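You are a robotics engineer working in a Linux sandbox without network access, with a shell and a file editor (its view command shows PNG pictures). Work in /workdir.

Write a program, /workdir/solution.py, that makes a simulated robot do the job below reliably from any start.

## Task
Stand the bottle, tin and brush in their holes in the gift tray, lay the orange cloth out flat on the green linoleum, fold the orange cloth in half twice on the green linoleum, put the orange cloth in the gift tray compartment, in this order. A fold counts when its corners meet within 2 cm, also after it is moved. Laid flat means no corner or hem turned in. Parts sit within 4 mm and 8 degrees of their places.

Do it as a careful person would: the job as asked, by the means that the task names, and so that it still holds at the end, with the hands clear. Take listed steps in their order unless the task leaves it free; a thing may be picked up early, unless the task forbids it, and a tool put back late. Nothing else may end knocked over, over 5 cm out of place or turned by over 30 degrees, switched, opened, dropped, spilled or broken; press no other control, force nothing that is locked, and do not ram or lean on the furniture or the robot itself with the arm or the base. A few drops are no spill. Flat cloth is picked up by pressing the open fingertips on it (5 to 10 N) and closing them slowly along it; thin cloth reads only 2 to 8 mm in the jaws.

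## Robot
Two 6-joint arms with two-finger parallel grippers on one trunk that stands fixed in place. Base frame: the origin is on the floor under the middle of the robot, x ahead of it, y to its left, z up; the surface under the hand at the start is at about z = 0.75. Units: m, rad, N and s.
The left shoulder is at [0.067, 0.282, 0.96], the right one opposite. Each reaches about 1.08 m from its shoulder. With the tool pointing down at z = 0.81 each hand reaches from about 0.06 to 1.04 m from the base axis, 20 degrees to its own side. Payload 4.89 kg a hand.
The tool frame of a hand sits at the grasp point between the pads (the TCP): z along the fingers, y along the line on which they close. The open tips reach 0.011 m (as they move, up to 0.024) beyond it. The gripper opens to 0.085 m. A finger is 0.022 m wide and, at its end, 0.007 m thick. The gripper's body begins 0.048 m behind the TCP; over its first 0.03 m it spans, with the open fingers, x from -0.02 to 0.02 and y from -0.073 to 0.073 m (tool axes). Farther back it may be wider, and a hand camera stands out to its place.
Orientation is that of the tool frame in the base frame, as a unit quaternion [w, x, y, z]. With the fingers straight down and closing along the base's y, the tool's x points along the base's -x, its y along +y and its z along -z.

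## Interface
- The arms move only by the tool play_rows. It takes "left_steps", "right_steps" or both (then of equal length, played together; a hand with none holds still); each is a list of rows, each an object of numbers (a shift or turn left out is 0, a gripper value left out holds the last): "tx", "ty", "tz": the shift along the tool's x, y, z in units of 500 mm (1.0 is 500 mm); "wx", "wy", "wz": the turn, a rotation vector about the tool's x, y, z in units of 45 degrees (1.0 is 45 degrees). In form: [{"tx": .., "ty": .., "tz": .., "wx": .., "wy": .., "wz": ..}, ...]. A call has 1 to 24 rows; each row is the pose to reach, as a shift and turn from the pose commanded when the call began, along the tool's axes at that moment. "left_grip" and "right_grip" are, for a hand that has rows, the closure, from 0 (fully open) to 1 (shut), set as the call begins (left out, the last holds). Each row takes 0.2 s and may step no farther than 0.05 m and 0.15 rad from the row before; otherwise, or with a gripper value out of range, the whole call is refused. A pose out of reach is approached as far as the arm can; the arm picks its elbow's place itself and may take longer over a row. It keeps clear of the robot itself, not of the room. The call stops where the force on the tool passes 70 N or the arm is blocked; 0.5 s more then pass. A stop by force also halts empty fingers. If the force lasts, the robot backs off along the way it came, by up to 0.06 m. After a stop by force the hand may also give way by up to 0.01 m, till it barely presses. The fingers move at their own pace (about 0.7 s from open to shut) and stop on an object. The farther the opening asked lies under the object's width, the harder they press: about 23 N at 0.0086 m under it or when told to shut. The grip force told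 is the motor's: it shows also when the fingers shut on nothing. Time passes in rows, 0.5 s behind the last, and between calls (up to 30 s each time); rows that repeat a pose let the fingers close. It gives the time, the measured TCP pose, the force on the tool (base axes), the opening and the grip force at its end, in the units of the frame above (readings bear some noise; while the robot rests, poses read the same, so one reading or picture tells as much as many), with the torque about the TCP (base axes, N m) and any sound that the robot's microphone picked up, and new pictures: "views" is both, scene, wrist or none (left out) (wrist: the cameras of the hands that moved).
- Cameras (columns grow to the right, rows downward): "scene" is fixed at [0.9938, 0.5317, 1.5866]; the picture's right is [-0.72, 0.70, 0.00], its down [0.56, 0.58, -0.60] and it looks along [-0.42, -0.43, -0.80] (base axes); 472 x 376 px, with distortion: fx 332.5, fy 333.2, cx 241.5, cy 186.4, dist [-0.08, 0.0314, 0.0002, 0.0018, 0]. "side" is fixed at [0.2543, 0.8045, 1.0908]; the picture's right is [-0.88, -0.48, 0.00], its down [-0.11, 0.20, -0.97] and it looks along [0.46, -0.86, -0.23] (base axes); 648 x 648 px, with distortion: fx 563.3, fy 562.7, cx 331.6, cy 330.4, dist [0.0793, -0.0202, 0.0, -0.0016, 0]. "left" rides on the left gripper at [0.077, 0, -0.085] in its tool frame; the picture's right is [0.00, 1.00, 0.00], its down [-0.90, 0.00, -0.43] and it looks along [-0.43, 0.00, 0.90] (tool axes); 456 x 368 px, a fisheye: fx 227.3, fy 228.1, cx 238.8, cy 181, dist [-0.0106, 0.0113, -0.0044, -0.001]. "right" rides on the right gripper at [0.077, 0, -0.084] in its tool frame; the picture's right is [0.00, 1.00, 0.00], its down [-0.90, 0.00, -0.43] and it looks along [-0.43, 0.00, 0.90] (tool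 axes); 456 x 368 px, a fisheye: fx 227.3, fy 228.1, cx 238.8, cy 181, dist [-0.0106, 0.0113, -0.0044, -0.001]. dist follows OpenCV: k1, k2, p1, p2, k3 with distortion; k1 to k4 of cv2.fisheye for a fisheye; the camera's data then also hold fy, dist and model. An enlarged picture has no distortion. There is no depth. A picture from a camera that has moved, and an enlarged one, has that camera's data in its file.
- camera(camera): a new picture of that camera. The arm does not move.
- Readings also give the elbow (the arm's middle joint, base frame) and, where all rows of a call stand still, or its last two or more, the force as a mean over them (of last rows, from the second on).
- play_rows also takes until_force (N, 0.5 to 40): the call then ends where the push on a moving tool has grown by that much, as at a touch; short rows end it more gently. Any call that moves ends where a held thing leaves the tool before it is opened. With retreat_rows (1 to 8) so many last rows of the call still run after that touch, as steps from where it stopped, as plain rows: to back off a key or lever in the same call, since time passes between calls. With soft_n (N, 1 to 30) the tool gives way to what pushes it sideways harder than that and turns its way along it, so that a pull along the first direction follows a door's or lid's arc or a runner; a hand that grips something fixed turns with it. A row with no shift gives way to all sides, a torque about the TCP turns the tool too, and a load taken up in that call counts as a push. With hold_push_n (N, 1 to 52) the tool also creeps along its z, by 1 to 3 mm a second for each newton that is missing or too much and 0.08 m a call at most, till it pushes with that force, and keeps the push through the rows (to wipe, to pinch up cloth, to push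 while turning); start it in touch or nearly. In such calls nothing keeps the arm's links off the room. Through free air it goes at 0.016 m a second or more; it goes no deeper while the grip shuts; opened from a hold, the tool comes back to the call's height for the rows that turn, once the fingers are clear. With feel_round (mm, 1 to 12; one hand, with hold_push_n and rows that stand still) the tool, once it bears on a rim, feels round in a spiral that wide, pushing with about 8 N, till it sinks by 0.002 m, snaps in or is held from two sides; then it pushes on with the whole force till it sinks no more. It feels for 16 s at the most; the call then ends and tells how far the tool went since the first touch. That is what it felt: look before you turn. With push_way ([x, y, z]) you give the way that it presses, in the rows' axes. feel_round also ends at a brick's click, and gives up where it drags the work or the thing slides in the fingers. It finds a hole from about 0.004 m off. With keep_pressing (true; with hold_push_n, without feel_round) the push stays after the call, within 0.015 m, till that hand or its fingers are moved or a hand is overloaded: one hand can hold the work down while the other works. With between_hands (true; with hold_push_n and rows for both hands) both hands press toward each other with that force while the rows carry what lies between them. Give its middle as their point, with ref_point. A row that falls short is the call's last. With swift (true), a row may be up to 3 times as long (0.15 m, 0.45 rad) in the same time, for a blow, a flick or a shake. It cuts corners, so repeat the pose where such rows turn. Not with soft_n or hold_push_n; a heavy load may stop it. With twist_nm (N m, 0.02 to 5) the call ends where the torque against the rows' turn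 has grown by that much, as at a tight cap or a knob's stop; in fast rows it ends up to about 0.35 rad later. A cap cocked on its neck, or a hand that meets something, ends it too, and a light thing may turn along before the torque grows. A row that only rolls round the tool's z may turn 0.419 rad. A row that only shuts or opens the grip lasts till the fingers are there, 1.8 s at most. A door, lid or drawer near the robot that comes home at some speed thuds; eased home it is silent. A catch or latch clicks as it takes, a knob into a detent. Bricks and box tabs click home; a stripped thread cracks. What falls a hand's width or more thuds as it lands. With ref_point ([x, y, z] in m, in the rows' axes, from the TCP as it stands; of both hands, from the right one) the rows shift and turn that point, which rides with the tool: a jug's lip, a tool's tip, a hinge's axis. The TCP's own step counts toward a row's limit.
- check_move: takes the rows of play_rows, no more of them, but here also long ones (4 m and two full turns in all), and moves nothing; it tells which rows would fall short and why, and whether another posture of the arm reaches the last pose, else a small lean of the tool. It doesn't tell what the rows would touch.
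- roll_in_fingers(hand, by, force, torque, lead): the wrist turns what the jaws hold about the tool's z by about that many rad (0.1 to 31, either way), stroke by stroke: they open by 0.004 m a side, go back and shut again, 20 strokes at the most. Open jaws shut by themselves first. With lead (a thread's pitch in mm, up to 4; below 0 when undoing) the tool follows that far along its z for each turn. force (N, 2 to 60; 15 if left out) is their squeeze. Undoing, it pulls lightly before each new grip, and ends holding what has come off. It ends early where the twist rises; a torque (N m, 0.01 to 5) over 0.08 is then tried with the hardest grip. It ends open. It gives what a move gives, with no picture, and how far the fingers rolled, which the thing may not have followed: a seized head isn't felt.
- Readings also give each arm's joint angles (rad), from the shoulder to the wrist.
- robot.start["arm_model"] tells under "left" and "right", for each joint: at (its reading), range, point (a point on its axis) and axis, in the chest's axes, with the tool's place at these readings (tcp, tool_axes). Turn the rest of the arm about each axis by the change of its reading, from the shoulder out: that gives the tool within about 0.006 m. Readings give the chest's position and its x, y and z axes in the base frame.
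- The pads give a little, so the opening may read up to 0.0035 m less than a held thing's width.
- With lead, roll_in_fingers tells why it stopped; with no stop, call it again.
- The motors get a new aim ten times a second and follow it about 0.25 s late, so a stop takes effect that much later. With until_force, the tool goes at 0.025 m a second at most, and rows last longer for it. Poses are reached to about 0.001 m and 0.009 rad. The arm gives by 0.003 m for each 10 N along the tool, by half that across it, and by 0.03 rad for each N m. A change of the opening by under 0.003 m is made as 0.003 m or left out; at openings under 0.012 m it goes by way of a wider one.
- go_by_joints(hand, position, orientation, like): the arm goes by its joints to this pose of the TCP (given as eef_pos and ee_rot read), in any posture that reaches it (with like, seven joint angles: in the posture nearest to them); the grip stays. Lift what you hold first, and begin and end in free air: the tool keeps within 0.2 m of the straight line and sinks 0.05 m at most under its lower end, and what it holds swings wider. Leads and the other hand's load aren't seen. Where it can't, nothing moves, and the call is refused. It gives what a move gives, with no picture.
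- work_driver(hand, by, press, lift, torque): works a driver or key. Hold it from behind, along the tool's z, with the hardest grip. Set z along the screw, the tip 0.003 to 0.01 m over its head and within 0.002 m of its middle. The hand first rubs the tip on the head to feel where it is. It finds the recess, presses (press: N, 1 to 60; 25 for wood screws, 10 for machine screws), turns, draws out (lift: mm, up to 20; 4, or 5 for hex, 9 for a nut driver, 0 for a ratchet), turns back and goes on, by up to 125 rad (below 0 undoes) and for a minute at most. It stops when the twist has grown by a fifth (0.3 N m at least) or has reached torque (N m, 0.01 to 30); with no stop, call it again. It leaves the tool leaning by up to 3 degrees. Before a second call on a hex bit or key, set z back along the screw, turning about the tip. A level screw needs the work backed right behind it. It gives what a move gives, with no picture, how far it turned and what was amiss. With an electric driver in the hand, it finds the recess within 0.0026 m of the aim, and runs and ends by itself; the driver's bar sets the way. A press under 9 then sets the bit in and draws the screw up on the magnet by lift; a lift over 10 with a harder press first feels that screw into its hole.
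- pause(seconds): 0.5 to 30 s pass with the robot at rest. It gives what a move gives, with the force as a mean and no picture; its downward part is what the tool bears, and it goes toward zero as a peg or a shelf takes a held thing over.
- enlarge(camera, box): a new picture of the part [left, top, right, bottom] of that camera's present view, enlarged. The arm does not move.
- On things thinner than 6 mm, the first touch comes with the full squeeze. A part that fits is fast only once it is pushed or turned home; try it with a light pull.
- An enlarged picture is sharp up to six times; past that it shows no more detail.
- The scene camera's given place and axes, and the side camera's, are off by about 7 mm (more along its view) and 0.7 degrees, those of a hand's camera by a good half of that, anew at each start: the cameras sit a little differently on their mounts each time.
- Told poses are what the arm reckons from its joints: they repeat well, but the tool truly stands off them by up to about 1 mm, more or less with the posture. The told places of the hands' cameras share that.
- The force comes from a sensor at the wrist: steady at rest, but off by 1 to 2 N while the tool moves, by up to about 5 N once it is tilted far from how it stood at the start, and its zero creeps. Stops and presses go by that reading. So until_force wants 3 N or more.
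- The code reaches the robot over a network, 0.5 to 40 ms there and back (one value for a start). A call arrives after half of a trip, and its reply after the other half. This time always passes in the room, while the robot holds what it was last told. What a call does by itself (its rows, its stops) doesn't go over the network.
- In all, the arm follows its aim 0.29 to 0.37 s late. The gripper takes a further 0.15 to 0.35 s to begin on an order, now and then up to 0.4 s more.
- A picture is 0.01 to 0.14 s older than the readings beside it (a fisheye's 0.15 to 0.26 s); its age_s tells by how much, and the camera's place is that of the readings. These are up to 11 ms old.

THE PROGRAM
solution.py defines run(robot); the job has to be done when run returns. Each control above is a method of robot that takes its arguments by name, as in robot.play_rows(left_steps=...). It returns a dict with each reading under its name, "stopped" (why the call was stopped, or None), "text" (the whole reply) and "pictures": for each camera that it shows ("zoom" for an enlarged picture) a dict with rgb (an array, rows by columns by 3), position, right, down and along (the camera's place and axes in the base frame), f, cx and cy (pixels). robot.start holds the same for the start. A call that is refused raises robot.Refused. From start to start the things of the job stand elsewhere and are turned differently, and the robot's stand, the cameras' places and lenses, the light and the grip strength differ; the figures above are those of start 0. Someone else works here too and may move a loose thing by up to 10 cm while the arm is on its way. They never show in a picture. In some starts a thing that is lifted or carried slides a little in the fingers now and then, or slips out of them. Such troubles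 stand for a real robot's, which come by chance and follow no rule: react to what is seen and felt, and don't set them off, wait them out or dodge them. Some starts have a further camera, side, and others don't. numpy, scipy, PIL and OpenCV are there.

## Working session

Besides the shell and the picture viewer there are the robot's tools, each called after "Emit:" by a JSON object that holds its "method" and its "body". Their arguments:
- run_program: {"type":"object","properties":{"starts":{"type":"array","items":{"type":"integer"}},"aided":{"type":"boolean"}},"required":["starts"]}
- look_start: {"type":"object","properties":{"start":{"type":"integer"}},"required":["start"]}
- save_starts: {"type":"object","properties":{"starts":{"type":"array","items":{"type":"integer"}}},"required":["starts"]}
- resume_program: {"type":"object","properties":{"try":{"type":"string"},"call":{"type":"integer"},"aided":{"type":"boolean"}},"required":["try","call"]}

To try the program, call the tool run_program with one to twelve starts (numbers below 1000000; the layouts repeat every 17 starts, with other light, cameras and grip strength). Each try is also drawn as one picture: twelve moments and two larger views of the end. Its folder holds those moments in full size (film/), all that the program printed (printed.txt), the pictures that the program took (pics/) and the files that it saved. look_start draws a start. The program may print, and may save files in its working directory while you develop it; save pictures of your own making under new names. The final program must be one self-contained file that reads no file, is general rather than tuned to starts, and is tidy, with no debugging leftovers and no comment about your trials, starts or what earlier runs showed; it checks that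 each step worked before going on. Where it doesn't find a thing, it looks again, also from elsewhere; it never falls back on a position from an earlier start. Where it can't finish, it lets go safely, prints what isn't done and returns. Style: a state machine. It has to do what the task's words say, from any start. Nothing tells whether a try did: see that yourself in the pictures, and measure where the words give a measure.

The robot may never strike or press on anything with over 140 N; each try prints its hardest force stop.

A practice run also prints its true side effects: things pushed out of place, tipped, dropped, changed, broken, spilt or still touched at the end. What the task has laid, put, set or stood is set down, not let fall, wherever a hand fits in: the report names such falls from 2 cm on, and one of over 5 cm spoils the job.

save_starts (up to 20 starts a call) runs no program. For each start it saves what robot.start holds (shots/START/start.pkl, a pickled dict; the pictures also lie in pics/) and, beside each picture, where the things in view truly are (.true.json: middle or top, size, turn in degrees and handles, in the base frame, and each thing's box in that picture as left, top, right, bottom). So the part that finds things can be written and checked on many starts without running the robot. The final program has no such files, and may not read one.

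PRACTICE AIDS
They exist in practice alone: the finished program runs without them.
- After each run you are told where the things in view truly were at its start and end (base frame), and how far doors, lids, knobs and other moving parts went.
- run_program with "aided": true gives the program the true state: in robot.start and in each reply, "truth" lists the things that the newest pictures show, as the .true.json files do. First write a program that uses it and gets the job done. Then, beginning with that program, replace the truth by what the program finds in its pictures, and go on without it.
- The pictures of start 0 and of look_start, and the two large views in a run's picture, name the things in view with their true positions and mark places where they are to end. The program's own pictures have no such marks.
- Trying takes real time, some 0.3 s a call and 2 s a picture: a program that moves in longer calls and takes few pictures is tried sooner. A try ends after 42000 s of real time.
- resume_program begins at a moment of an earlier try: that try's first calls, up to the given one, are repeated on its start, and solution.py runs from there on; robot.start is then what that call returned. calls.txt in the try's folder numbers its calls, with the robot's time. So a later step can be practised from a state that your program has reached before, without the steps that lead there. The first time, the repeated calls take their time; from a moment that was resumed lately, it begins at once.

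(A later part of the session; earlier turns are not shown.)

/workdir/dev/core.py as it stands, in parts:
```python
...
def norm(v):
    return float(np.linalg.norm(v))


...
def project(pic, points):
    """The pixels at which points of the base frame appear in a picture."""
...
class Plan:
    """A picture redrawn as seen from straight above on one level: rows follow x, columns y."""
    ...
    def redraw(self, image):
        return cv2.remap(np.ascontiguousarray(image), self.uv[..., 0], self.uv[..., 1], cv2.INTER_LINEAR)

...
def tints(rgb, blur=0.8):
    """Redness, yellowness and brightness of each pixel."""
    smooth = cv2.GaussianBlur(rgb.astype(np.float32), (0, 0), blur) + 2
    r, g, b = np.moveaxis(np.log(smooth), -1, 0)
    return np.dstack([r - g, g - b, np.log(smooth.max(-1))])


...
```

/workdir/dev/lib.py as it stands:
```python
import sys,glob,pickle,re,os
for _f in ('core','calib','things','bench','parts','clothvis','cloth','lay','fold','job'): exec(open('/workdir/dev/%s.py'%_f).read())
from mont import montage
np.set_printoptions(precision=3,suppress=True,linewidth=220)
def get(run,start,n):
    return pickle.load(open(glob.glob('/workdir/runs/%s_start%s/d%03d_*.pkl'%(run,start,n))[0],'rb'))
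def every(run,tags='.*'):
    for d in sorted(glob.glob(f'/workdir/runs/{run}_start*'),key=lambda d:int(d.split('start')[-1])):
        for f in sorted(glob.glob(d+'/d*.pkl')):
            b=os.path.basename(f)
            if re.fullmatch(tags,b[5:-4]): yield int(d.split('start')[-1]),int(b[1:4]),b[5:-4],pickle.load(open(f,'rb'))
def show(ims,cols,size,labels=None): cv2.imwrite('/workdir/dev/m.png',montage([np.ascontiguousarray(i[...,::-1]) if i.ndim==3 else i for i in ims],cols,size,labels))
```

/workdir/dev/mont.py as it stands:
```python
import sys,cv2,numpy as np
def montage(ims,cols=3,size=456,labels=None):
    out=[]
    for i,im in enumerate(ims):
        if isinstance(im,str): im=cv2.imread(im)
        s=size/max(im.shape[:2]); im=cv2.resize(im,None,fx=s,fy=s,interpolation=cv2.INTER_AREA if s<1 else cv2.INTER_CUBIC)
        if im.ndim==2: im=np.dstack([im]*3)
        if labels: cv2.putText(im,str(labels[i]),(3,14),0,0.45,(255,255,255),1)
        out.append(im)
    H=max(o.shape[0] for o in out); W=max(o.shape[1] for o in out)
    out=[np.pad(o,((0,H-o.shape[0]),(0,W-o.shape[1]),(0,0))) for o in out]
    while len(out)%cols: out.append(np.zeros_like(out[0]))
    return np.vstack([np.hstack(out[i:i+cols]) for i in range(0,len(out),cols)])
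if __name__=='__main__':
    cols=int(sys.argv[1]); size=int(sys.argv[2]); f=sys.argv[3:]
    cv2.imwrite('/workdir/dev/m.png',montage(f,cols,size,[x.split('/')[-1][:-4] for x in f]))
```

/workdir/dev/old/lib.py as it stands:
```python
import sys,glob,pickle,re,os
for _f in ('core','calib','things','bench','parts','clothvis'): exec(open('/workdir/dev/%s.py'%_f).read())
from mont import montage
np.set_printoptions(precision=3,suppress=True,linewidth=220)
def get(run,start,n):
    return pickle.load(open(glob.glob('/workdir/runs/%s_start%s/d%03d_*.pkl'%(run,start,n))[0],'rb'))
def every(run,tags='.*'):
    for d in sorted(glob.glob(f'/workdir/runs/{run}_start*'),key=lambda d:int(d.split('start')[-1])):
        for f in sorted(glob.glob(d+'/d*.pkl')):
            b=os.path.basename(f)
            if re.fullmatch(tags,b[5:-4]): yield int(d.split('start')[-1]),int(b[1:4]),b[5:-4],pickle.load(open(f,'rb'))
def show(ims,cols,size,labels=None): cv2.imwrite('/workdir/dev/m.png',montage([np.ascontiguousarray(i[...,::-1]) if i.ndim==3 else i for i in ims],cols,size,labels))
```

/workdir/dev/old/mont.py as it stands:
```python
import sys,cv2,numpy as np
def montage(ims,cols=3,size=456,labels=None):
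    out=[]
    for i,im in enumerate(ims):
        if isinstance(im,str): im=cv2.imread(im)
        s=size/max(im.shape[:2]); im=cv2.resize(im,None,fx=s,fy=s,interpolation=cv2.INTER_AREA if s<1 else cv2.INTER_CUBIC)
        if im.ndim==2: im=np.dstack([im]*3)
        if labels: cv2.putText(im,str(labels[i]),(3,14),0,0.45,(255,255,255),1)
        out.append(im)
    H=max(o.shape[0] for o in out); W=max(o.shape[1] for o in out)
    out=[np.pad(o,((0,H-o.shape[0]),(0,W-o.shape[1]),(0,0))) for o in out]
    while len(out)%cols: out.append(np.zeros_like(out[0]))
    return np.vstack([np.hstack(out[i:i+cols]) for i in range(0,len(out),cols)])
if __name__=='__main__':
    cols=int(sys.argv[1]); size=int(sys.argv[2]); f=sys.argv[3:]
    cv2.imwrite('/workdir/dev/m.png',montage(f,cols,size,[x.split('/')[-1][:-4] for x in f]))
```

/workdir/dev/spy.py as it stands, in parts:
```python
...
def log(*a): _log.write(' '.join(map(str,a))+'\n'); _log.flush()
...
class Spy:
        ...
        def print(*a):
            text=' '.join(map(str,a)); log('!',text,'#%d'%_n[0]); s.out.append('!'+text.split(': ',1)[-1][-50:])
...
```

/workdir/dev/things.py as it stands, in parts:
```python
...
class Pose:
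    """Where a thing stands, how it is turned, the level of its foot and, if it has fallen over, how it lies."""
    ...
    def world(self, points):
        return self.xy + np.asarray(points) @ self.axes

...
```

Emit:
{"method": "run_program", "body": {"starts": [51,53,54,57,59,63], "aided": true}}

```text
start 51: the program ran to its end; ended at 121 s after 88 calls; force stops 2, the hardest at 82 N; side effects: none; picture: runs/027_start51/film.png
truly, at the start (base frame, m): oak gift tray middle [0.809, -0.081, 0.765], turned -56.0 degrees; oil bottle middle [0.768, -0.329, 0.794], turned 12.0 degrees; beeswax tin middle [0.582, -0.21, 0.765], turned -164.0 degrees; wax brush middle [0.636, -0.4, 0.77], turned -16.0 degrees; orange cloth middle [0.762, 0.362, 0.767], its own corners [[0.705, 0.289, 0.751], [0.757, 0.349, 0.751], [0.776, 0.478, 0.751], [0.785, 0.302, 0.76]], 21% lying open; green linoleum top [0.74, 0.12, 0.75], turned -90.0 degrees; gift tray compartment top [0.836, -0.062, 0.755], turned -56.0 degrees; walnut finial middle [0.72, -0.48, 0.993], turned -90.0 degrees; chair spindle middle [0.72, -0.51, 0.904], turned -90.0 degrees; crest rail middle [0.72, -0.54, 0.968], turned -90.0 degrees
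truly, at the end (base frame, m): oak gift tray middle [0.809, -0.081, 0.765], turned -56.0 degrees; oil bottle middle [0.738, -0.323, 0.794], turned 12.0 degrees; beeswax tin middle [0.615, -0.21, 0.765], turned -139.0 degrees; wax brush middle [0.581, -0.397, 0.764], turned -60.0 degrees; orange cloth middle [0.762, 0.362, 0.767], its own corners [[0.705, 0.289, 0.751], [0.757, 0.349, 0.751], [0.776, 0.478, 0.751], [0.785, 0.302, 0.76]], 21% lying open; green linoleum top [0.74, 0.12, 0.75], turned -90.0 degrees; gift tray compartment top [0.836, -0.062, 0.755], turned -56.0 degrees; walnut finial middle [0.721, -0.472, 0.993], turned -96.0 degrees; chair spindle middle [0.718, -0.502, 0.904], turned -92.0 degrees; crest rail middle [0.715, -0.532, 0.968], turned -96.0 degrees; chair spindle middle [0.715, -0.532, 0.904], turned -92.0 degrees; doll chair middle [0.665, -0.527, 0.871], turned -96.0 degrees; chair spindle middle [0.712, -0.562, 0.904], turned -88.0 degrees; walnut finial middle [0.709, -0.592, 0.993], turned -96.0 degrees
! stop); the commanded pose is now the measured one !stop); the commanded pose is now the measured one. lo0.21 top67 z(1,1,1,10) pair(130,130) all(202,202)

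start 53: the program ran to its end; ended at 125 s after 89 calls; force stops 0; side effects: none; picture: runs/027_start53/film.png
truly, at the start (base frame, m): oak gift tray middle [0.832, -0.234, 0.765], turned -84.0 degrees; oil bottle middle [0.76, -0.416, 0.794], turned -124.0 degrees; beeswax tin middle [0.637, -0.14, 0.765], turned -164.0 degrees; wax brush middle [0.633, -0.312, 0.77], turned 40.0 degrees; orange cloth middle [0.782, 0.41, 0.768], its own corners [[0.669, 0.375, 0.77], [0.775, 0.418, 0.751], [0.792, 0.506, 0.751], [0.742, 0.344, 0.776]], 25% lying open; green linoleum top [0.79, 0.07, 0.75], turned -90.0 degrees; gift tray compartment top [0.865, -0.23, 0.755], turned -84.0 degrees; walnut finial middle [0.77, -0.65, 0.993], turned -90.0 degrees; crest rail middle [0.77, -0.59, 0.968], turned -90.0 degrees; doll chair middle [0.72, -0.59, 0.871], turned -90.0 degrees; walnut finial middle [0.77, -0.53, 0.993], turned -90.0 degrees; chair spindle middle [0.77, -0.62, 0.904], turned -90.0 degrees; chair spindle middle [0.77, -0.59, 0.904], turned -90.0 degrees; chair spindle middle [0.77, -0.56, 0.904], turned -90.0 degrees
truly, at the end (base frame, m): oak gift tray middle [0.833, -0.233, 0.765], turned -84.0 degrees; oil bottle middle [0.894, -0.551, 0.767], turned -176.0 degrees; beeswax tin middle [0.672, -0.075, 0.765], turned -14.0 degrees; wax brush middle [0.638, -0.344, 0.77], turned 120.0 degrees; orange cloth middle [0.782, 0.41, 0.768], its own corners [[0.669, 0.375, 0.77], [0.775, 0.418, 0.751], [0.792, 0.506, 0.751], [0.742, 0.344, 0.776]], 25% lying open; green linoleum top [0.79, 0.07, 0.75], turned -90.0 degrees; gift tray compartment top [0.866, -0.23, 0.755], turned -84.0 degrees; chair spindle middle [0.769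, -0.56, 0.904], turned -90.0 degrees; chair spindle middle [0.769, -0.59, 0.904], turned -90.0 degrees; crest rail middle [0.769, -0.589, 0.968], turned -90.0 degrees; chair spindle middle [0.769, -0.62, 0.904], turned -90.0 degrees; walnut finial middle [0.769, -0.53, 0.993], turned -90.0 degrees; walnut finial middle [0.768, -0.65, 0.993], turned -91.0 degrees; doll chair middle [0.719, -0.589, 0.871], turned -90.0 degrees; scrap tray middle [0.96, -0.42, 0.765], turned -90.0 degrees
!bottle the right hand fell short of its place !the left hand fell short of its place. lo0.25 top43 z(20,1,1,26) pair(90,90) all(181,180)

start 54: the program ran to its end; ended at 107 s after 80 calls; force stops 0; side effects: none; picture: runs/027_start54/film.png
truly, at the start (base frame, m): oak gift tray middle [0.831, -0.155, 0.765], turned 76.0 degrees; oil bottle middle [0.584, -0.274, 0.794], turned -34.0 degrees; beeswax tin middle [0.6, -0.101, 0.765], turned -102.0 degrees; wax brush middle [0.573, -0.195, 0.77], turned 106.0 degrees; orange cloth middle [0.765, 0.367, 0.769], its own corners [[0.683, 0.302, 0.751], [0.753, 0.35, 0.751], [0.79, 0.477, 0.751], [0.797, 0.303, 0.751]], 22% lying open; green linoleum top [0.74, 0.12, 0.75], turned -90.0 degrees; gift tray compartment top [0.799, -0.147, 0.755], turned 76.0 degrees; walnut finial middle [0.72, -0.48, 0.993], turned -90.0 degrees; chair spindle middle [0.72, -0.51, 0.904], turned -90.0 degrees; crest rail middle [0.72, -0.54, 0.968], turned -90.0 degrees; chair spindle middle [0.72, -0.54, 0.904], turned -90.0 degrees; doll chair middle [0.67, -0.54, 0.871], turned -90.0 degrees; chair spindle middle [0.72, -0.57, 0.904], turned -90.0 degrees; walnut finial middle [0.72, -0.6, 0.993], turned -90.0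 degrees; scrap tray middle [0.91, -0.37, 0.765], turned -90.0 degrees
truly, at the end (base frame, m): oak gift tray middle [0.831, -0.155, 0.765], turned 76.0 degrees; oil bottle middle [0.618, -0.365, 0.794], turned -62.0 degrees; beeswax tin middle [0.57, -0.099, 0.775], turned -85.0 degrees; wax brush middle [0.709, -0.295, 0.764], turned -44.0 degrees; orange cloth middle [0.765, 0.367, 0.769], its own corners [[0.683, 0.302, 0.751], [0.753, 0.35, 0.751], [0.79, 0.477, 0.751], [0.797, 0.303, 0.751]], 22% lying open; green linoleum top [0.74, 0.12, 0.75], turned -90.0 degrees; gift tray compartment top [0.799, -0.147, 0.755], turned 76.0 degrees; walnut finial middle [0.72, -0.48, 0.993], turned -90.0 degrees; chair spindle middle [0.72, -0.51, 0.904], turned -90.0 degrees; crest rail middle [0.72, -0.54, 0.968], turned -90.0 degrees; chair spindle middle [0.72, -0.54, 0.904], turned -90.0 degrees; doll chair middle [0.67, -0.54, 0.871], turned -90.0 degrees
!e tool; the commanded pose is now the measured one !tin the tin is not in the fingers lo0.22 top62 z(1,1,1,1) pair(132,132) all(205,205)

start 57: the program ran to its end; ended at 149 s after 105 calls; force stops 0; side effects: none; picture: runs/027_start57/film.png
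truly, at the start (base frame, m): oak gift tray middle [0.881, -0.116, 0.765], turned -87.0 degrees; oil bottle middle [0.622, -0.321, 0.794], turned -168.0 degrees; beeswax tin middle [0.667, -0.159, 0.765], turned 9.0 degrees; wax brush middle [0.598, -0.24, 0.77], turned 80.0 degrees; orange cloth middle [0.73, 0.358, 0.766], its own corners [[0.649, 0.317, 0.751], [0.72, 0.345, 0.751], [0.816, 0.448, 0.751], [0.727, 0.291, 0.765]], 22% lying open; green linoleum top [0.74, 0.12, 0.75], turned -90.0 degrees; gift tray compartment top [0.914, -0.114, 0.755], turned -87.0 degrees; walnut finial middle [0.72, -0.48, 0.993], turned -90.0 degrees; chair spindle middle [0.72, -0.51, 0.904], turned -90.0 degrees; crest rail middle [0.72, -0.54, 0.968], turned -90.0 degrees; chair spindle middle [0.72, -0.54, 0.904], turned -90.0 degrees; doll chair middle [0.67, -0.54, 0.871], turned -90.0 degrees; walnut finial middle [0.72, -0.6, 0.993], turned -90.0 degrees
truly, at the end (base frame, m): oak gift tray middle [0.881, -0.116, 0.765], turned -87.0 degrees; oil bottle middle [0.63, -0.315, 0.794], turned -140.0 degrees; beeswax tin middle [0.671, -0.161, 0.765], turned 169.0 degrees; wax brush middle [0.729, -0.398, 0.77], turned 176.0 degrees; orange cloth middle [0.73, 0.358, 0.766], its own corners [[0.649, 0.317, 0.751], [0.72, 0.345, 0.751], [0.816, 0.448, 0.751], [0.727, 0.291, 0.765]], 22% lying open; green linoleum top [0.74, 0.12, 0.75], turned -90.0 degrees; gift tray compartment top [0.914, -0.114, 0.755], turned -87.0 degrees; walnut finial middle [0.72, -0.48, 0.993], turned -90.0 degrees; chair spindle middle [0.72, -0.51, 0.904], turned -90.0 degrees; crest rail middle [0.72, -0.54, 0.968], turned -90.0 degrees; chair spindle middle [0.72, -0.54, 0.904],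 turned -90.0 degrees; doll chair middle [0.67, -0.54, 0.871], turned -90.0 degrees
 lo0.22 top65 z(1,1,1,15) pair(141,141) all(212,212)

start 59: the program ran to its end; ended at 139 s after 105 calls; force stops 0; side effects: none; picture: runs/027_start59/film.png
truly, at the start (base frame, m): oak gift tray middle [0.888, -0.154, 0.765], turned -15.0 degrees; oil bottle middle [0.643, -0.45, 0.794], turned -145.0 degrees; beeswax tin middle [0.671, -0.2, 0.765], turned -76.0 degrees; wax brush middle [0.644, -0.341, 0.77], turned -110.0 degrees; orange cloth middle [0.776, 0.315, 0.77], its own corners [[0.716, 0.225, 0.751], [0.781, 0.307, 0.751], [0.761, 0.418, 0.751], [0.783, 0.26, 0.79]], 19% lying open; green linoleum top [0.74, 0.02, 0.75], turned -90.0 degrees; gift tray compartment top [0.897, -0.122, 0.755], turned -15.0 degrees; walnut finial middle [0.72, -0.58, 0.993], turned -90.0 degrees; chair spindle middle [0.72, -0.61, 0.904], turned -90.0 degrees; crest rail middle [0.72, -0.64, 0.968], turned -90.0 degrees; chair spindle middle [0.72, -0.64, 0.904], turned -90.0 degrees; doll chair middle [0.67, -0.64, 0.871], turned -90.0 degrees; chair spindle middle [0.72, -0.67, 0.904], turned -90.0 degrees; walnut finial middle [0.72, -0.7, 0.993], turned -90.0 degrees; scrap tray middle [0.91, -0.47, 0.765], turned -90.0 degrees
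truly, at the end (base frame, m): oak gift tray middle [0.888, -0.154, 0.765], turned -15.0 degrees; oil bottle middle [0.648, -0.476, 0.794], turned -146.0 degrees; beeswax tin middle [0.675, -0.199, 0.765], turned -77.0 degrees; wax brush middle [0.646, -0.342, 0.77], turned -90.0 degrees; orange cloth middle [0.776, 0.315, 0.77], its own corners [[0.716, 0.225, 0.751], [0.781, 0.307, 0.751], [0.761, 0.418, 0.751], [0.783, 0.26, 0.79]], 19% lying open; green linoleum top [0.74, 0.02, 0.75], turned -90.0 degrees; gift tray compartment top [0.897, -0.122, 0.755], turned -15.0 degrees; walnut finial middle [0.72, -0.58, 0.993], turned -90.0 degrees; chair spindle middle [0.72, -0.61, 0.904], turned -90.0 degrees; crest rail middle [0.72, -0.64, 0.968], turned -90.0 degrees; chair spindle middle [0.72, -0.64, 0.904], turned -90.0 degrees; doll chair middle [0.67, -0.64, 0.871], turned -90.0 degrees
 lo0.19 top64 z(1,1,1,40) pair(113,113) all(198,198)

start 63: the program ran to its end; ended at 82 s after 67 calls; force stops 0; side effects: none; picture: runs/027_start63/film.png
truly, at the start (base frame, m): oak gift tray middle [0.87, -0.138, 0.765], turned -101.0 degrees; oil bottle middle [0.653, -0.317, 0.794], turned -25.0 degrees; beeswax tin middle [0.659, -0.147, 0.765], turned -86.0 degrees; wax brush middle [0.657, -0.219, 0.77], turned -157.0 degrees; orange cloth middle [0.84, 0.368, 0.769], its own corners [[0.75, 0.315, 0.751], [0.842, 0.351, 0.751], [0.905, 0.47, 0.751], [0.821, 0.31, 0.777]], 21% lying open; green linoleum top [0.79, 0.07, 0.75], turned -90.0 degrees; gift tray compartment top [0.902, -0.144, 0.755], turned -101.0 degrees; walnut finial middle [0.77, -0.53, 0.993], turned -90.0 degrees
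truly, at the end (base frame, m): oak gift tray middle [0.87, -0.138, 0.765], turned -101.0 degrees; oil bottle middle [0.653, -0.324, 0.794], turned -78.0 degrees; beeswax tin middle [0.668, -0.159, 0.765], turned -94.0 degrees; wax brush middle [0.691, -0.25, 0.764], turned 116.0 degrees; orange cloth middle [0.84, 0.368, 0.769], its own corners [[0.75, 0.315, 0.751], [0.842, 0.351, 0.751], [0.905, 0.47, 0.751], [0.821, 0.31, 0.777]], 21% lying open; green linoleum top [0.79, 0.07, 0.75], turned -90.0 degrees; gift tray compartment top [0.902, -0.144, 0.755], turned -101.0 degrees; walnut finial middle [0.77, -0.53, 0.993], turned -90.0 degrees; chair spindle middle [0.77, -0.56, 0.904], turned -90.0 degrees; crest rail middle [0.77, -0.59, 0.968], turned -90.0 degrees; chair spindle middle [0.77, -0.59, 0.904], turned -90.0 degrees; doll chair middle [0.72, -0.59, 0.871], turned -90.0 degrees
!e tool; the commanded pose is now the measured one !e tool; the commanded pose is now the measured one lo0.21 top69 z(1,1,1,27) pair(135,135) all(219,219)
```

```bash
cd /workdir/runs; for s in 51 53 54 57 59 63; do echo == $s; grep -E '^(POSE|!)' 027_start$s/log.txt | sed -E "s/'size': \[[^]]*\], //; s/'centre': //; s/'foot_top_z': //; s/([0-9]\.[0-9]{2})[0-9]{5,}/\1/; s/; the commanded.*#/ #/" | cut -c1-170; done; grep -B3 -A1 -E 'stop\)|left the tool|fell short' 027_start51/log.txt | grep -E '^    c' | cut -c1-190 | head -20
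```

```text
== 51
! X: brush a move was stopped: stopped in row 16 (right hand): the force on the tool passed its limit at 82 N (the readings are from after the stop) #18
! Trouble with letting go: a move was stopped: stopped in row 2 (right hand): the force on the tool passed its limit at 70 N (the readings are from after the stop) #19
POSE lying tin 23 [ 0.612 -0.21 ] 0.00 {[0.615, -0.209, 0.775], 'yaw': -91.0, 'tilt': 90, [0.745, 0.806]}
POSE standing tin 26 [ 0.615 -0.211] 3.64 {[0.615, -0.21, 0.765], 'yaw': -139.0, 'tilt': 0, [0.75, 0.78]}
POSE lying bottle 30 [ 0.738 -0.328] 4.63 {[0.737, -0.324, 0.767], 'yaw': 176.0, 'tilt': 90, [0.747, 0.788]}
POSE standing bottle 33 [ 0.737 -0.323] 0.00 {[0.738, -0.323, 0.794], 'yaw': 12.0, 'tilt': 0, [0.75, 0.839]}
== 53
POSE lying brush 20 [ 0.636 -0.324] 1.64 {[0.635, -0.311, 0.764], 'yaw': 4.0, 'tilt': 86, [0.748, 0.779]}
POSE upturned brush 23 [ 0.639 -0.343] 3.64 {[0.638, -0.344, 0.77], 'yaw': 120.0, 'tilt': 180, [0.75, 0.79]}
POSE lying tin 27 [ 0.668 -0.075] -0.00 {[0.671, -0.076, 0.775], 'yaw': -90.0, 'tilt': 90, [0.745, 0.806]}
POSE upturned tin 30 [ 0.672 -0.075] 0.00 {[0.672, -0.075, 0.765], 'yaw': -14.0, 'tilt': 180, [0.75, 0.78]}
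! X: bottle the right hand fell short of its place #32
! Trouble with withdrawing: the left hand fell short of its place. #32
== 54
! X: brush a move was stopped: stopped in row 12 (right hand): the held thing left the tool #18
POSE lying tin 22 [ 0.63  -0.101] -0.00 {[0.633, -0.098, 0.775], 'yaw': -90.0, 'tilt': 90, [0.747, 0.803]}
! X: tin the tin is not in the fingers #23
POSE lying bottle 27 [ 0.615 -0.37 ] 4.14 {[0.618, -0.366, 0.767], 'yaw': -33.0, 'tilt': 90, [0.743, 0.791]}
POSE standing bottle 30 [ 0.618 -0.365] -0.49 {[0.618, -0.365, 0.794], 'yaw': -62.0, 'tilt': 0, [0.75, 0.839]}
== 57
POSE lying brush 20 [ 0.707 -0.298] 3.64 {[0.696, -0.305, 0.764], 'yaw': 119.0, 'tilt': 86, [0.748, 0.779]}
POSE upturned brush 23 [ 0.73  -0.396] 4.64 {[0.729, -0.398, 0.77], 'yaw': 176.0, 'tilt': 180, [0.75, 0.79]}
POSE lying tin 27 [ 0.666 -0.16 ] 0.00 {[0.668, -0.162, 0.775], 'yaw': 90.0, 'tilt': 90, [0.747, 0.803]}
POSE upturned tin 30 [ 0.669 -0.16 ] 0.00 {[0.671, -0.161, 0.765], 'yaw': 169.0, 'tilt': 180, [0.75, 0.78]}
POSE lying bottle 34 [ 0.623 -0.322] 4.13 {[0.625, -0.318, 0.767], 'yaw': -33.0, 'tilt': 90, [0.747, 0.788]}
POSE standing bottle 37 [ 0.627 -0.317] 0.49 {[0.63, -0.315, 0.794], 'yaw': -140.0, 'tilt': 0, [0.75, 0.839]}
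== 59
POSE lying brush 20 [ 0.656 -0.342] 3.14 {[0.644, -0.342, 0.764], 'yaw': -90.0, 'tilt': 86, [0.748, 0.779]}
POSE standing brush 23 [ 0.642 -0.342] 0.00 {[0.646, -0.342, 0.77], 'yaw': -90.0, 'tilt': 0, [0.75, 0.79]}
POSE lying tin 27 [ 0.672 -0.199] -0.00 {[0.672, -0.198, 0.775], 'yaw': -90.0, 'tilt': 90, [0.744, 0.806]}
POSE standing tin 30 [ 0.675 -0.199] 3.13 {[0.675, -0.199, 0.765], 'yaw': -77.0, 'tilt': 0, [0.75, 0.78]}
POSE lying bottle 34 [ 0.645 -0.481] 4.14 {[0.647, -0.477, 0.767], 'yaw': -33.0, 'tilt': 90, [0.743, 0.791]}
POSE standing bottle 37 [ 0.648 -0.476] 0.00 {[0.648, -0.476, 0.794], 'yaw': -146.0, 'tilt': 0, [0.75, 0.839]}
== 63
! X: brush a move was stopped: stopped in row 2 (right hand): the held thing left the tool #18
! X: tin a move was stopped: stopped in row 2 (right hand): the held thing left the tool #20
POSE lying bottle 24 [ 0.653 -0.318] 1.64 {[0.652, -0.324, 0.768], 'yaw': -176.0, 'tilt': 90, [0.745, 0.79]}
POSE standing bottle 27 [ 0.653 -0.324] -1.00 {[0.653, -0.324, 0.794], 'yaw': -78.0, 'tilt': 0, [0.75, 0.839]}
    c25 18.9 2 {'until_force': 6} r [ 0.636 -0.399  0.782] F[-0.8 -0.9 -2.1] w85.1  
    c26 20.4 1 {'right_grip': 0.44} r [ 0.634 -0.404  0.777] F[-1.4 -1.  -1.8] w60.0  
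    c27 21.4 2 {} r [ 0.634 -0.404  0.827] F[-1.1 -1.3 -3.4] w60.0  
    c28 26.6 16 {} r [ 0.634 -0.406  0.821] F[-1.7 -0.4  4.5] w60.0 stopped in row 16 (right hand): the force on the tool passed its limit at 82 N (the readings are from after the stop); the
    c29 27.4 1 {} r [ 0.634 -0.405  0.821] F[-2.9 -0.8  5.1] w60.0  
    c31 29.6 2 {} r [ 0.636 -0.41   0.814] F[-3.1  0.9  5.6] w60.0 stopped in row 2 (right hand): the force on the tool passed its limit at 70 N (the readings are from after the stop); the c
```

```bash
cd /workdir/runs; grep -A40 '#3[01]$\|POSE upturned tin' 027_start53/log.txt | grep -vE '^POSE' | tail -16 | cut -c1-170; grep -E 'loc chair' 027_start5[13]/log.txt; grep -B4 -A1 'left the tool' 027_start63/log.txt | grep '^    c' | cut -c1-130; ls 027_start51/film
```

```text
    c79 105.5 7 {'right_grip': 0.31, 'swift': True} r [ 0.763 -0.416  0.864] F[1.2 0.2 1. ] w59.2  
   loc up bottle #32 0.99 [ 0.757 -0.416]
    c81 109.6 4 {'until_force': 6} r [ 0.762 -0.415  0.787] F[0.9 0.1 0.9] w59.2  
    c82 111.0 1 {'right_grip': 0.73} r [ 0.765 -0.415  0.784] F[0.2 0.8 1.1] w33.2  
    c83 112.2 3 {} r [ 0.766 -0.415  0.835] F[ 1.8  0.3 -0.7] w33.2  
    c84 117.6 19 {} r [ 0.889 -0.538  0.788] F[-1.6  0.1 -3.4] w33.2  
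    c85 119.8 7 {'until_force': 4} r [ 0.892 -0.541  0.769] F[-1.3  0.1 -4.4] w33.2 stopped in row 7 (right hand): the arm was blocked (forearm on something outside); the
    c86 121.1 1 {'right_grip': 0.45} r [ 0.893 -0.542  0.772] F[-1.8  0.  -2.2] w47.2  
    c87 122.1 2 {} r [ 0.893 -0.543  0.86 ] F[-1.  -0.1 -2.3] w47.2  
TURNED up bottle {'pad': array([ 0.893, -0.546,  0.774]), 'yaw': 1.63800668370873}
    c88 123.6 11 {'right_grip': 0.0, 'swift': True} r [ 0.892 -0.55   0.902] F[-1.   0.2 -2.4] w85.2  
! X: bottle the right hand fell short of its place #32
> let_go #32 c88 t124
    c89 124.5 8 {'swift': True} l [0.678 0.11  0.956] F[ 0.  -0.1  0. ] w85.2 r [ 0.891 -0.549  0.915] F[-1.4 -0.1 -2.9] w85.2  
! Trouble with withdrawing: the left hand fell short of its place. #32
END 124.5 lo0.25 top43 z(20,1,1,26) pair(90,90) all(181,180)
027_start51/log.txt:   loc chair #15 0.48 (100,9) 0deg
027_start53/log.txt:   loc chair #15 0.48 (-4,9) 0deg
    c23 16.1 6 {'right_grip': 0.02, 'swift': True} r [ 0.656 -0.218  0.816] F[ 1.3  1.2 -0.4] w85.1  
    c25 18.4 2 {'until_force': 6} r [ 0.656 -0.218  0.782] F[1.  1.3 0.8] w85.1  
    c26 19.9 1 {'right_grip': 0.44} r [ 0.658 -0.224  0.776] F[0.7 1.3 0.8] w59.9  
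    c27 21.1 2 {} r [ 0.658 -0.225  0.825] F[ 0.8  1.1 -1.1] w48.4 stopped in row 2 (right hand): the held thing left the tool; th
    c32 27.3 4 {'right_grip': 0.13, 'swift': True} r [ 0.659 -0.147  0.804] F[ 1.1  1.2 -0.4] w74.5  
    c34 29.9 2 {'until_force': 6} r [ 0.66  -0.148  0.768] F[-0.1  0.8  0.9] w73.9  
    c35 31.3 1 {'right_grip': 0.55} r [ 0.664 -0.15   0.763] F[-0.1  0.7  1.1] w49.3  
    c36 32.4 2 {} r [ 0.665 -0.15   0.811] F[0.9 0.1 0.1] w38.4 stopped in row 2 (right hand): the held thing left the tool; the c
00_0s.png
01_5s.png
02_19s.png
03_27s.png
04_37s.png
05_49s.png
06_63s.png
07_74s.png
08_88s.png
09_95s.png
10_109s.png
11_121s.png
```

View /workdir/runs/027_start51/film.png

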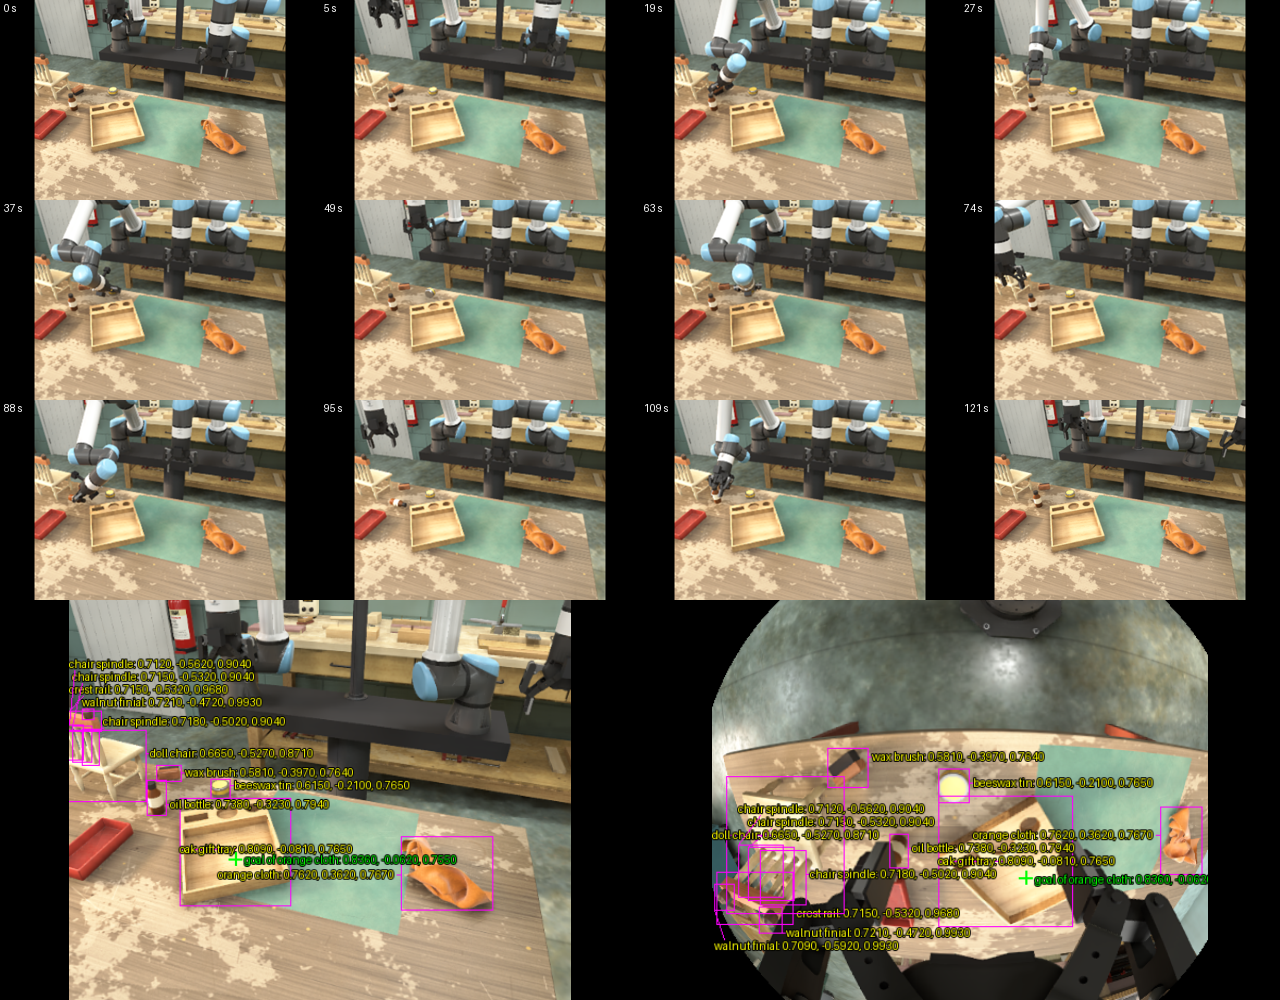

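```bash
cd /workdir/dev; export PYTHONPATH=$PYTHONPATH:/workdir/dev:/workdir; grep -h -E 'loc (chair|scrap)' ../runs/026_start*/log.txt | awk '{printf "%s %s %s; ", substr($2,1,1),$4,$5} END {print ""}'; cat > t35.py <<'E'
from lib import *
ims=[];lab=[]
for s,n,t,d in every('026','survey_wider'):
    pic=d['pic']; T={x['name']:x for x in d['truth']}
    if pic.get('lino') is None or s not in(51,53,54) or 'doll chair' not in T: continue
    c=np.array(T['doll chair']['centre']); pl=Plan(pic,c,.14,.841,.001)
    ti=pl.redraw(tints(pic['rgb'],.6))-pic['lino']; r=np.linalg.norm(pl.xy-c[:2]+(.025,0),axis=-1)
    print(s,n,t,np.median(ti[r<.035],0).round(2),np.median(pl.rgb[r<.035],0))
    ims.append(pl.rgb); lab.append('%d:%d'%(s,n))
show(ims,9,150,lab)
E
python3 t35.py
```

```text
c 0.48 (96,14); s 0.72 (1,4); c 0.55 (-10,-2); s 0.78 (0,-2); c 0.48 (-5,9); s 0.72 (0,-1); c 0.46 (-10,10); s 0.71 (0,0); c 0.65 (-5,0); s 0.79 (0,0); c 0.36 (-10,10); s 0.73 (0,0); c 0.55 (-3,9); s 0.76 (2,-1); c 0.57 (-6,9); s 0.75 (-1,-1); c 0.68 (-6,0); s 0.77 (-1,0); c 0.62 (-5,0); s 0.75 (0,0); c 0.57 (-5,9); s 0.75 (0,-1); c 0.51 (-9,10); s 0.66 (1,0); 
51 10 survey_wider [0.29 0.05 0.28] [239. 236. 198.]
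51 14 survey_wider [0.28 0.04 0.34] [255. 254. 214.]
53 6 survey_wider [ 0.24 -0.12 -5.2 ] [0. 0. 0.]
53 10 survey_wider [0.28 0.08 0.35] [255. 245. 199.]
53 14 survey_wider [0.29 0.09 0.35] [254. 241. 193.]
54 6 survey_wider [ 0.34 -0.1  -4.81] [0. 0. 0.]
54 10 survey_wider [0.45 0.13 0.44] [188. 167. 133.]
54 14 survey_wider [0.45 0.12 0.53] [206. 184. 147.]
```

```bash
cd /workdir/dev; export PYTHONPATH=$PYTHONPATH:/workdir/dev:/workdir; cat > t35.py <<'E'
from lib import *
ims=[];lab=[]
for s,n,t,d in every('026','survey_wider'):
    pic=d['pic']; T={x['name']:x for x in d['truth']}
    if pic.get('lino') is None or n not in(10,14): continue
    c=d['lino']+(-.07,-.66); out=[]
    for z,off,h in((.841,(-.025,0),(.03,.05)),(.841,(.125,0),(.03,.05)),(.972,(.05,0),(.005,.06))):
        pl=Plan(pic,c+off,h,z,.002); ti=pl.redraw(tints(pic['rgb'],.6))-pic['lino']
        out.append(np.median(ti[pl.seen],0).round(2) if pl.seen.mean()>.3 else '-')
    print(s,n,*out)
    if s in(51,56,54): ims.append(pic['rgb']); lab.append('%d:%d'%(s,n))
show(ims,3,400,lab)
E
python3 t35.py
```

```text
51 10 [0.28 0.04 0.28] [ 0.45  0.11 -0.03] [0.62 0.19 0.1 ]
51 14 [0.28 0.03 0.34] [0.44 0.1  0.12] -
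52 10 [0.43 0.09 0.35] [ 0.45  0.03 -0.14] [0.68 0.17 0.21]
52 14 - - -
53 10 [0.26 0.07 0.35] [ 0.42  0.08 -0.03] [ 0.63  0.23 -0.12]
53 14 [0.29 0.09 0.35] [0.37 0.07 0.02] -
54 10 [0.45 0.12 0.47] [ 0.6   0.15 -0.1 ] [ 0.71  0.27 -0.23]
54 14 [0.45 0.12 0.53] [0.48 0.11 0.25] -
55 10 [0.43 0.09 0.41] [ 0.46  0.07 -0.1 ] [0.68 0.21 0.14]
55 14 - - -
56 10 [0.44 0.09 0.53] [0.45 0.04 0.15] [0.65 0.13 0.43]
56 14 [0.43 0.07 0.44] [ 0.43 -0.01  0.28] -
57 10 [0.42 0.09 0.39] [ 0.43  0.04 -0.07] [0.66 0.18 0.25]
57 14 [0.42 0.09 0.3 ] [ 0.43  0.03 -0.15] -
58 10 [0.41 0.08 0.56] [0.44 0.05 0.05] [0.67 0.18 0.22]
58 14 [0.42 0.09 0.45] [ 0.42  0.02 -0.03] -
59 10 [0.44 0.1  0.37] [ 0.45  0.04 -0.12] [0.68 0.17 0.17]
59 14 [0.44 0.11 0.28] [ 0.44  0.04 -0.03] -
60 10 [0.43 0.09 0.48] [0.44 0.04 0.01] [0.67 0.17 0.27]
60 14 [0.43 0.1  0.24] [ 0.43  0.03 -0.04] -
61 10 [0.43 0.09 0.38] [ 0.46  0.06 -0.07] [0.66 0.17 0.19]
61 14 [0.43 0.1  0.21] [0.44 0.03 0.04] -
62 10 [0.43 0.08 0.35] [ 0.45  0.03 -0.02] [ 0.66  0.16 -0.03]
62 14 [0.42 0.09 0.27] [0.44 0.03 0.04] -
```

View /workdir/dev/m.png

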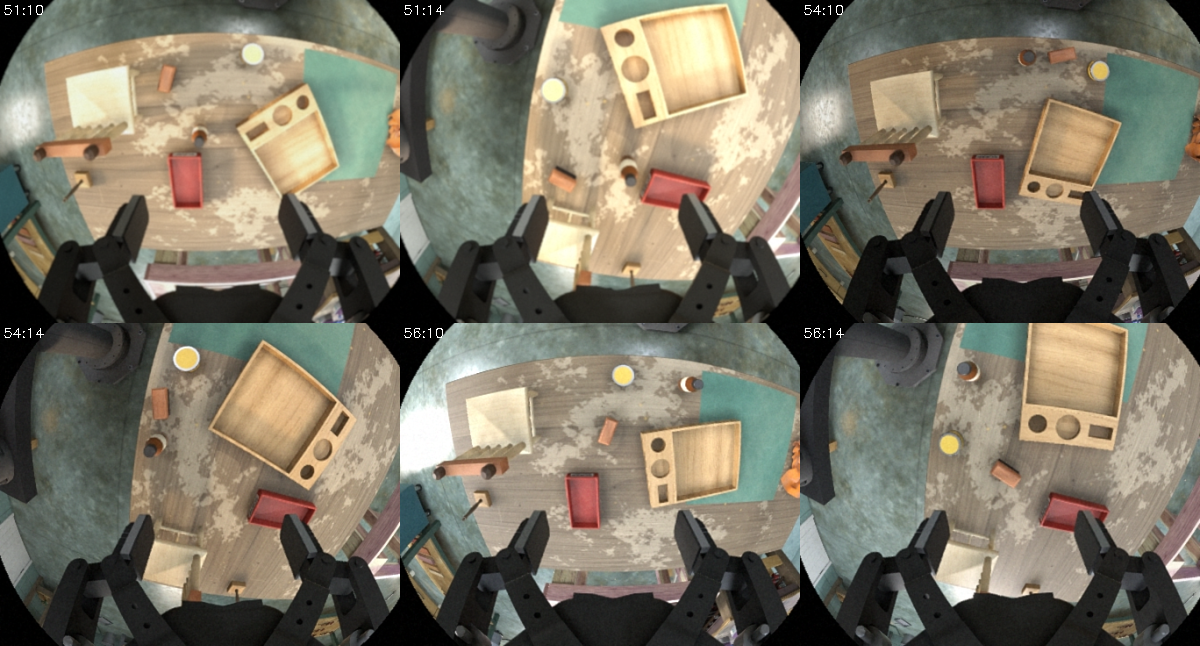

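```bash
cd /workdir/dev; export PYTHONPATH=$PYTHONPATH:/workdir/dev:/workdir; cat > t36.py <<'E'
from lib import *
N={'bottle':'oil bottle','tin':'beeswax tin','brush':'wax brush'}
S=[]
for s,n,t,d in every('027','s(lying|upturned)[a-z]+_closer'):
    kind=t[1:-7]; part=[p for p in N if kind.endswith(p)][0]; fall=kind[:-len(part)]+' '+part
    T={x['name']:x for x in d['truth']}; c=np.array(T[N[part]]['centre'])
    L=[l for l in open(f'../runs/027_start{s}/log.txt') if l.startswith('POSE '+fall)][0]
    yaw=float(re.search(r'\] (-?[\d.e-]+) \{',L)[1])+np.pi
    S.append((fall,s,n,c,yaw))
pickle.dump(S,open('falls.pkl','wb'))
ims=[];lab=[]
for fall,s,n,c,yaw in sorted(S,key=lambda x:x[0]):
    pic=get('027',s,n)['pic']; z={'lying bottle':.776,'lying tin':.785,'lying brush':.778,'upturned tin':.78,'upturned brush':.79}[fall]
    g=np.moveaxis(np.mgrid[-110:111,-110:111],0,-1)[...,::-1]*.0005*(1,-1); P=Pose(c,yaw).world(g)
    uv=project(pic,np.dstack([P,np.full(P.shape[:2],z)])).astype(np.float32); im=cv2.remap(pic['rgb'],uv[...,0],uv[...,1],1)
    for k in range(10,221,20): im[:4,k]=255; im[k,:4]=255
    ims.append(im); lab.append('%d'%s)
    ti=cv2.remap(tints(pic['rgb'],.6)-pic['lino'].astype(np.float32),uv[...,0],uv[...,1],1)
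    xs={'lying bottle':(-38,-20,12,36),'lying tin':(-11,0,11),'lying brush':(-8,12),'upturned tin':(0,),'upturned brush':(0,)}[fall]
    print(fall,s,*[np.median(ti[94:126,110+2*x-4:110+2*x+5].reshape(-1,3),0).round(2) for x in xs])
show(ims,7,190,lab)
E
python3 t36.py
```

```text
lying bottle 51 [0.89 0.72 0.09] [0.63 0.19 0.15] [ 0.62  0.18 -0.08] [ 0.29 -0.09 -0.51]
lying bottle 54 [ 0.83  0.51 -0.29] [ 0.74  0.26 -0.15] [0.6  0.11 0.06] [ 0.32 -0.11 -0.46]
lying bottle 57 [ 0.85  0.53 -0.2 ] [ 0.74  0.26 -0.08] [ 0.48 -0.    0.24] [ 0.33 -0.11 -0.5 ]
lying bottle 59 [ 0.84  0.58 -0.58] [ 0.73  0.27 -0.4 ] [ 0.54  0.04 -0.09] [ 0.33 -0.11 -0.67]
lying bottle 63 [ 0.8   0.36 -0.15] [ 0.39 -0.08  0.41] [ 0.75  0.29 -0.14] [ 0.34 -0.09 -0.79]
lying brush 53 [ 0.35 -0.07 -0.58] [0.63 0.22 0.28]
lying brush 57 [ 0.37 -0.08 -0.54] [0.69 0.19 0.48]
lying brush 59 [ 0.38 -0.08 -0.73] [0.69 0.21 0.35]
lying tin 51 [ 0.26 -0.13  0.2 ] [0.28 0.08 0.33] [ 0.28 -0.1   0.32]
lying tin 53 [ 0.27 -0.12  0.09] [0.26 0.45 0.28] [ 0.28 -0.12  0.22]
lying tin 54 [ 0.3  -0.14  0.24] [0.49 0.71 0.63] [ 0.31 -0.12  0.37]
lying tin 57 [ 0.31 -0.13  0.12] [0.46 0.69 0.46] [ 0.31 -0.13  0.19]
lying tin 59 [ 0.31 -0.13  0.13] [0.49 0.69 0.48] [ 0.32 -0.12  0.25]
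upturned brush 53 [ 0.35 -0.07 -0.71]
upturned brush 53 [0. 0. 0.]
upturned brush 57 [ 0.38 -0.09 -0.67]
upturned brush 57 [0. 0. 0.]
upturned tin 53 [ 0.27 -0.13  0.26]
upturned tin 53 [0. 0. 0.]
upturned tin 57 [ 0.31 -0.14  0.29]
upturned tin 57 [0. 0. 0.]
```

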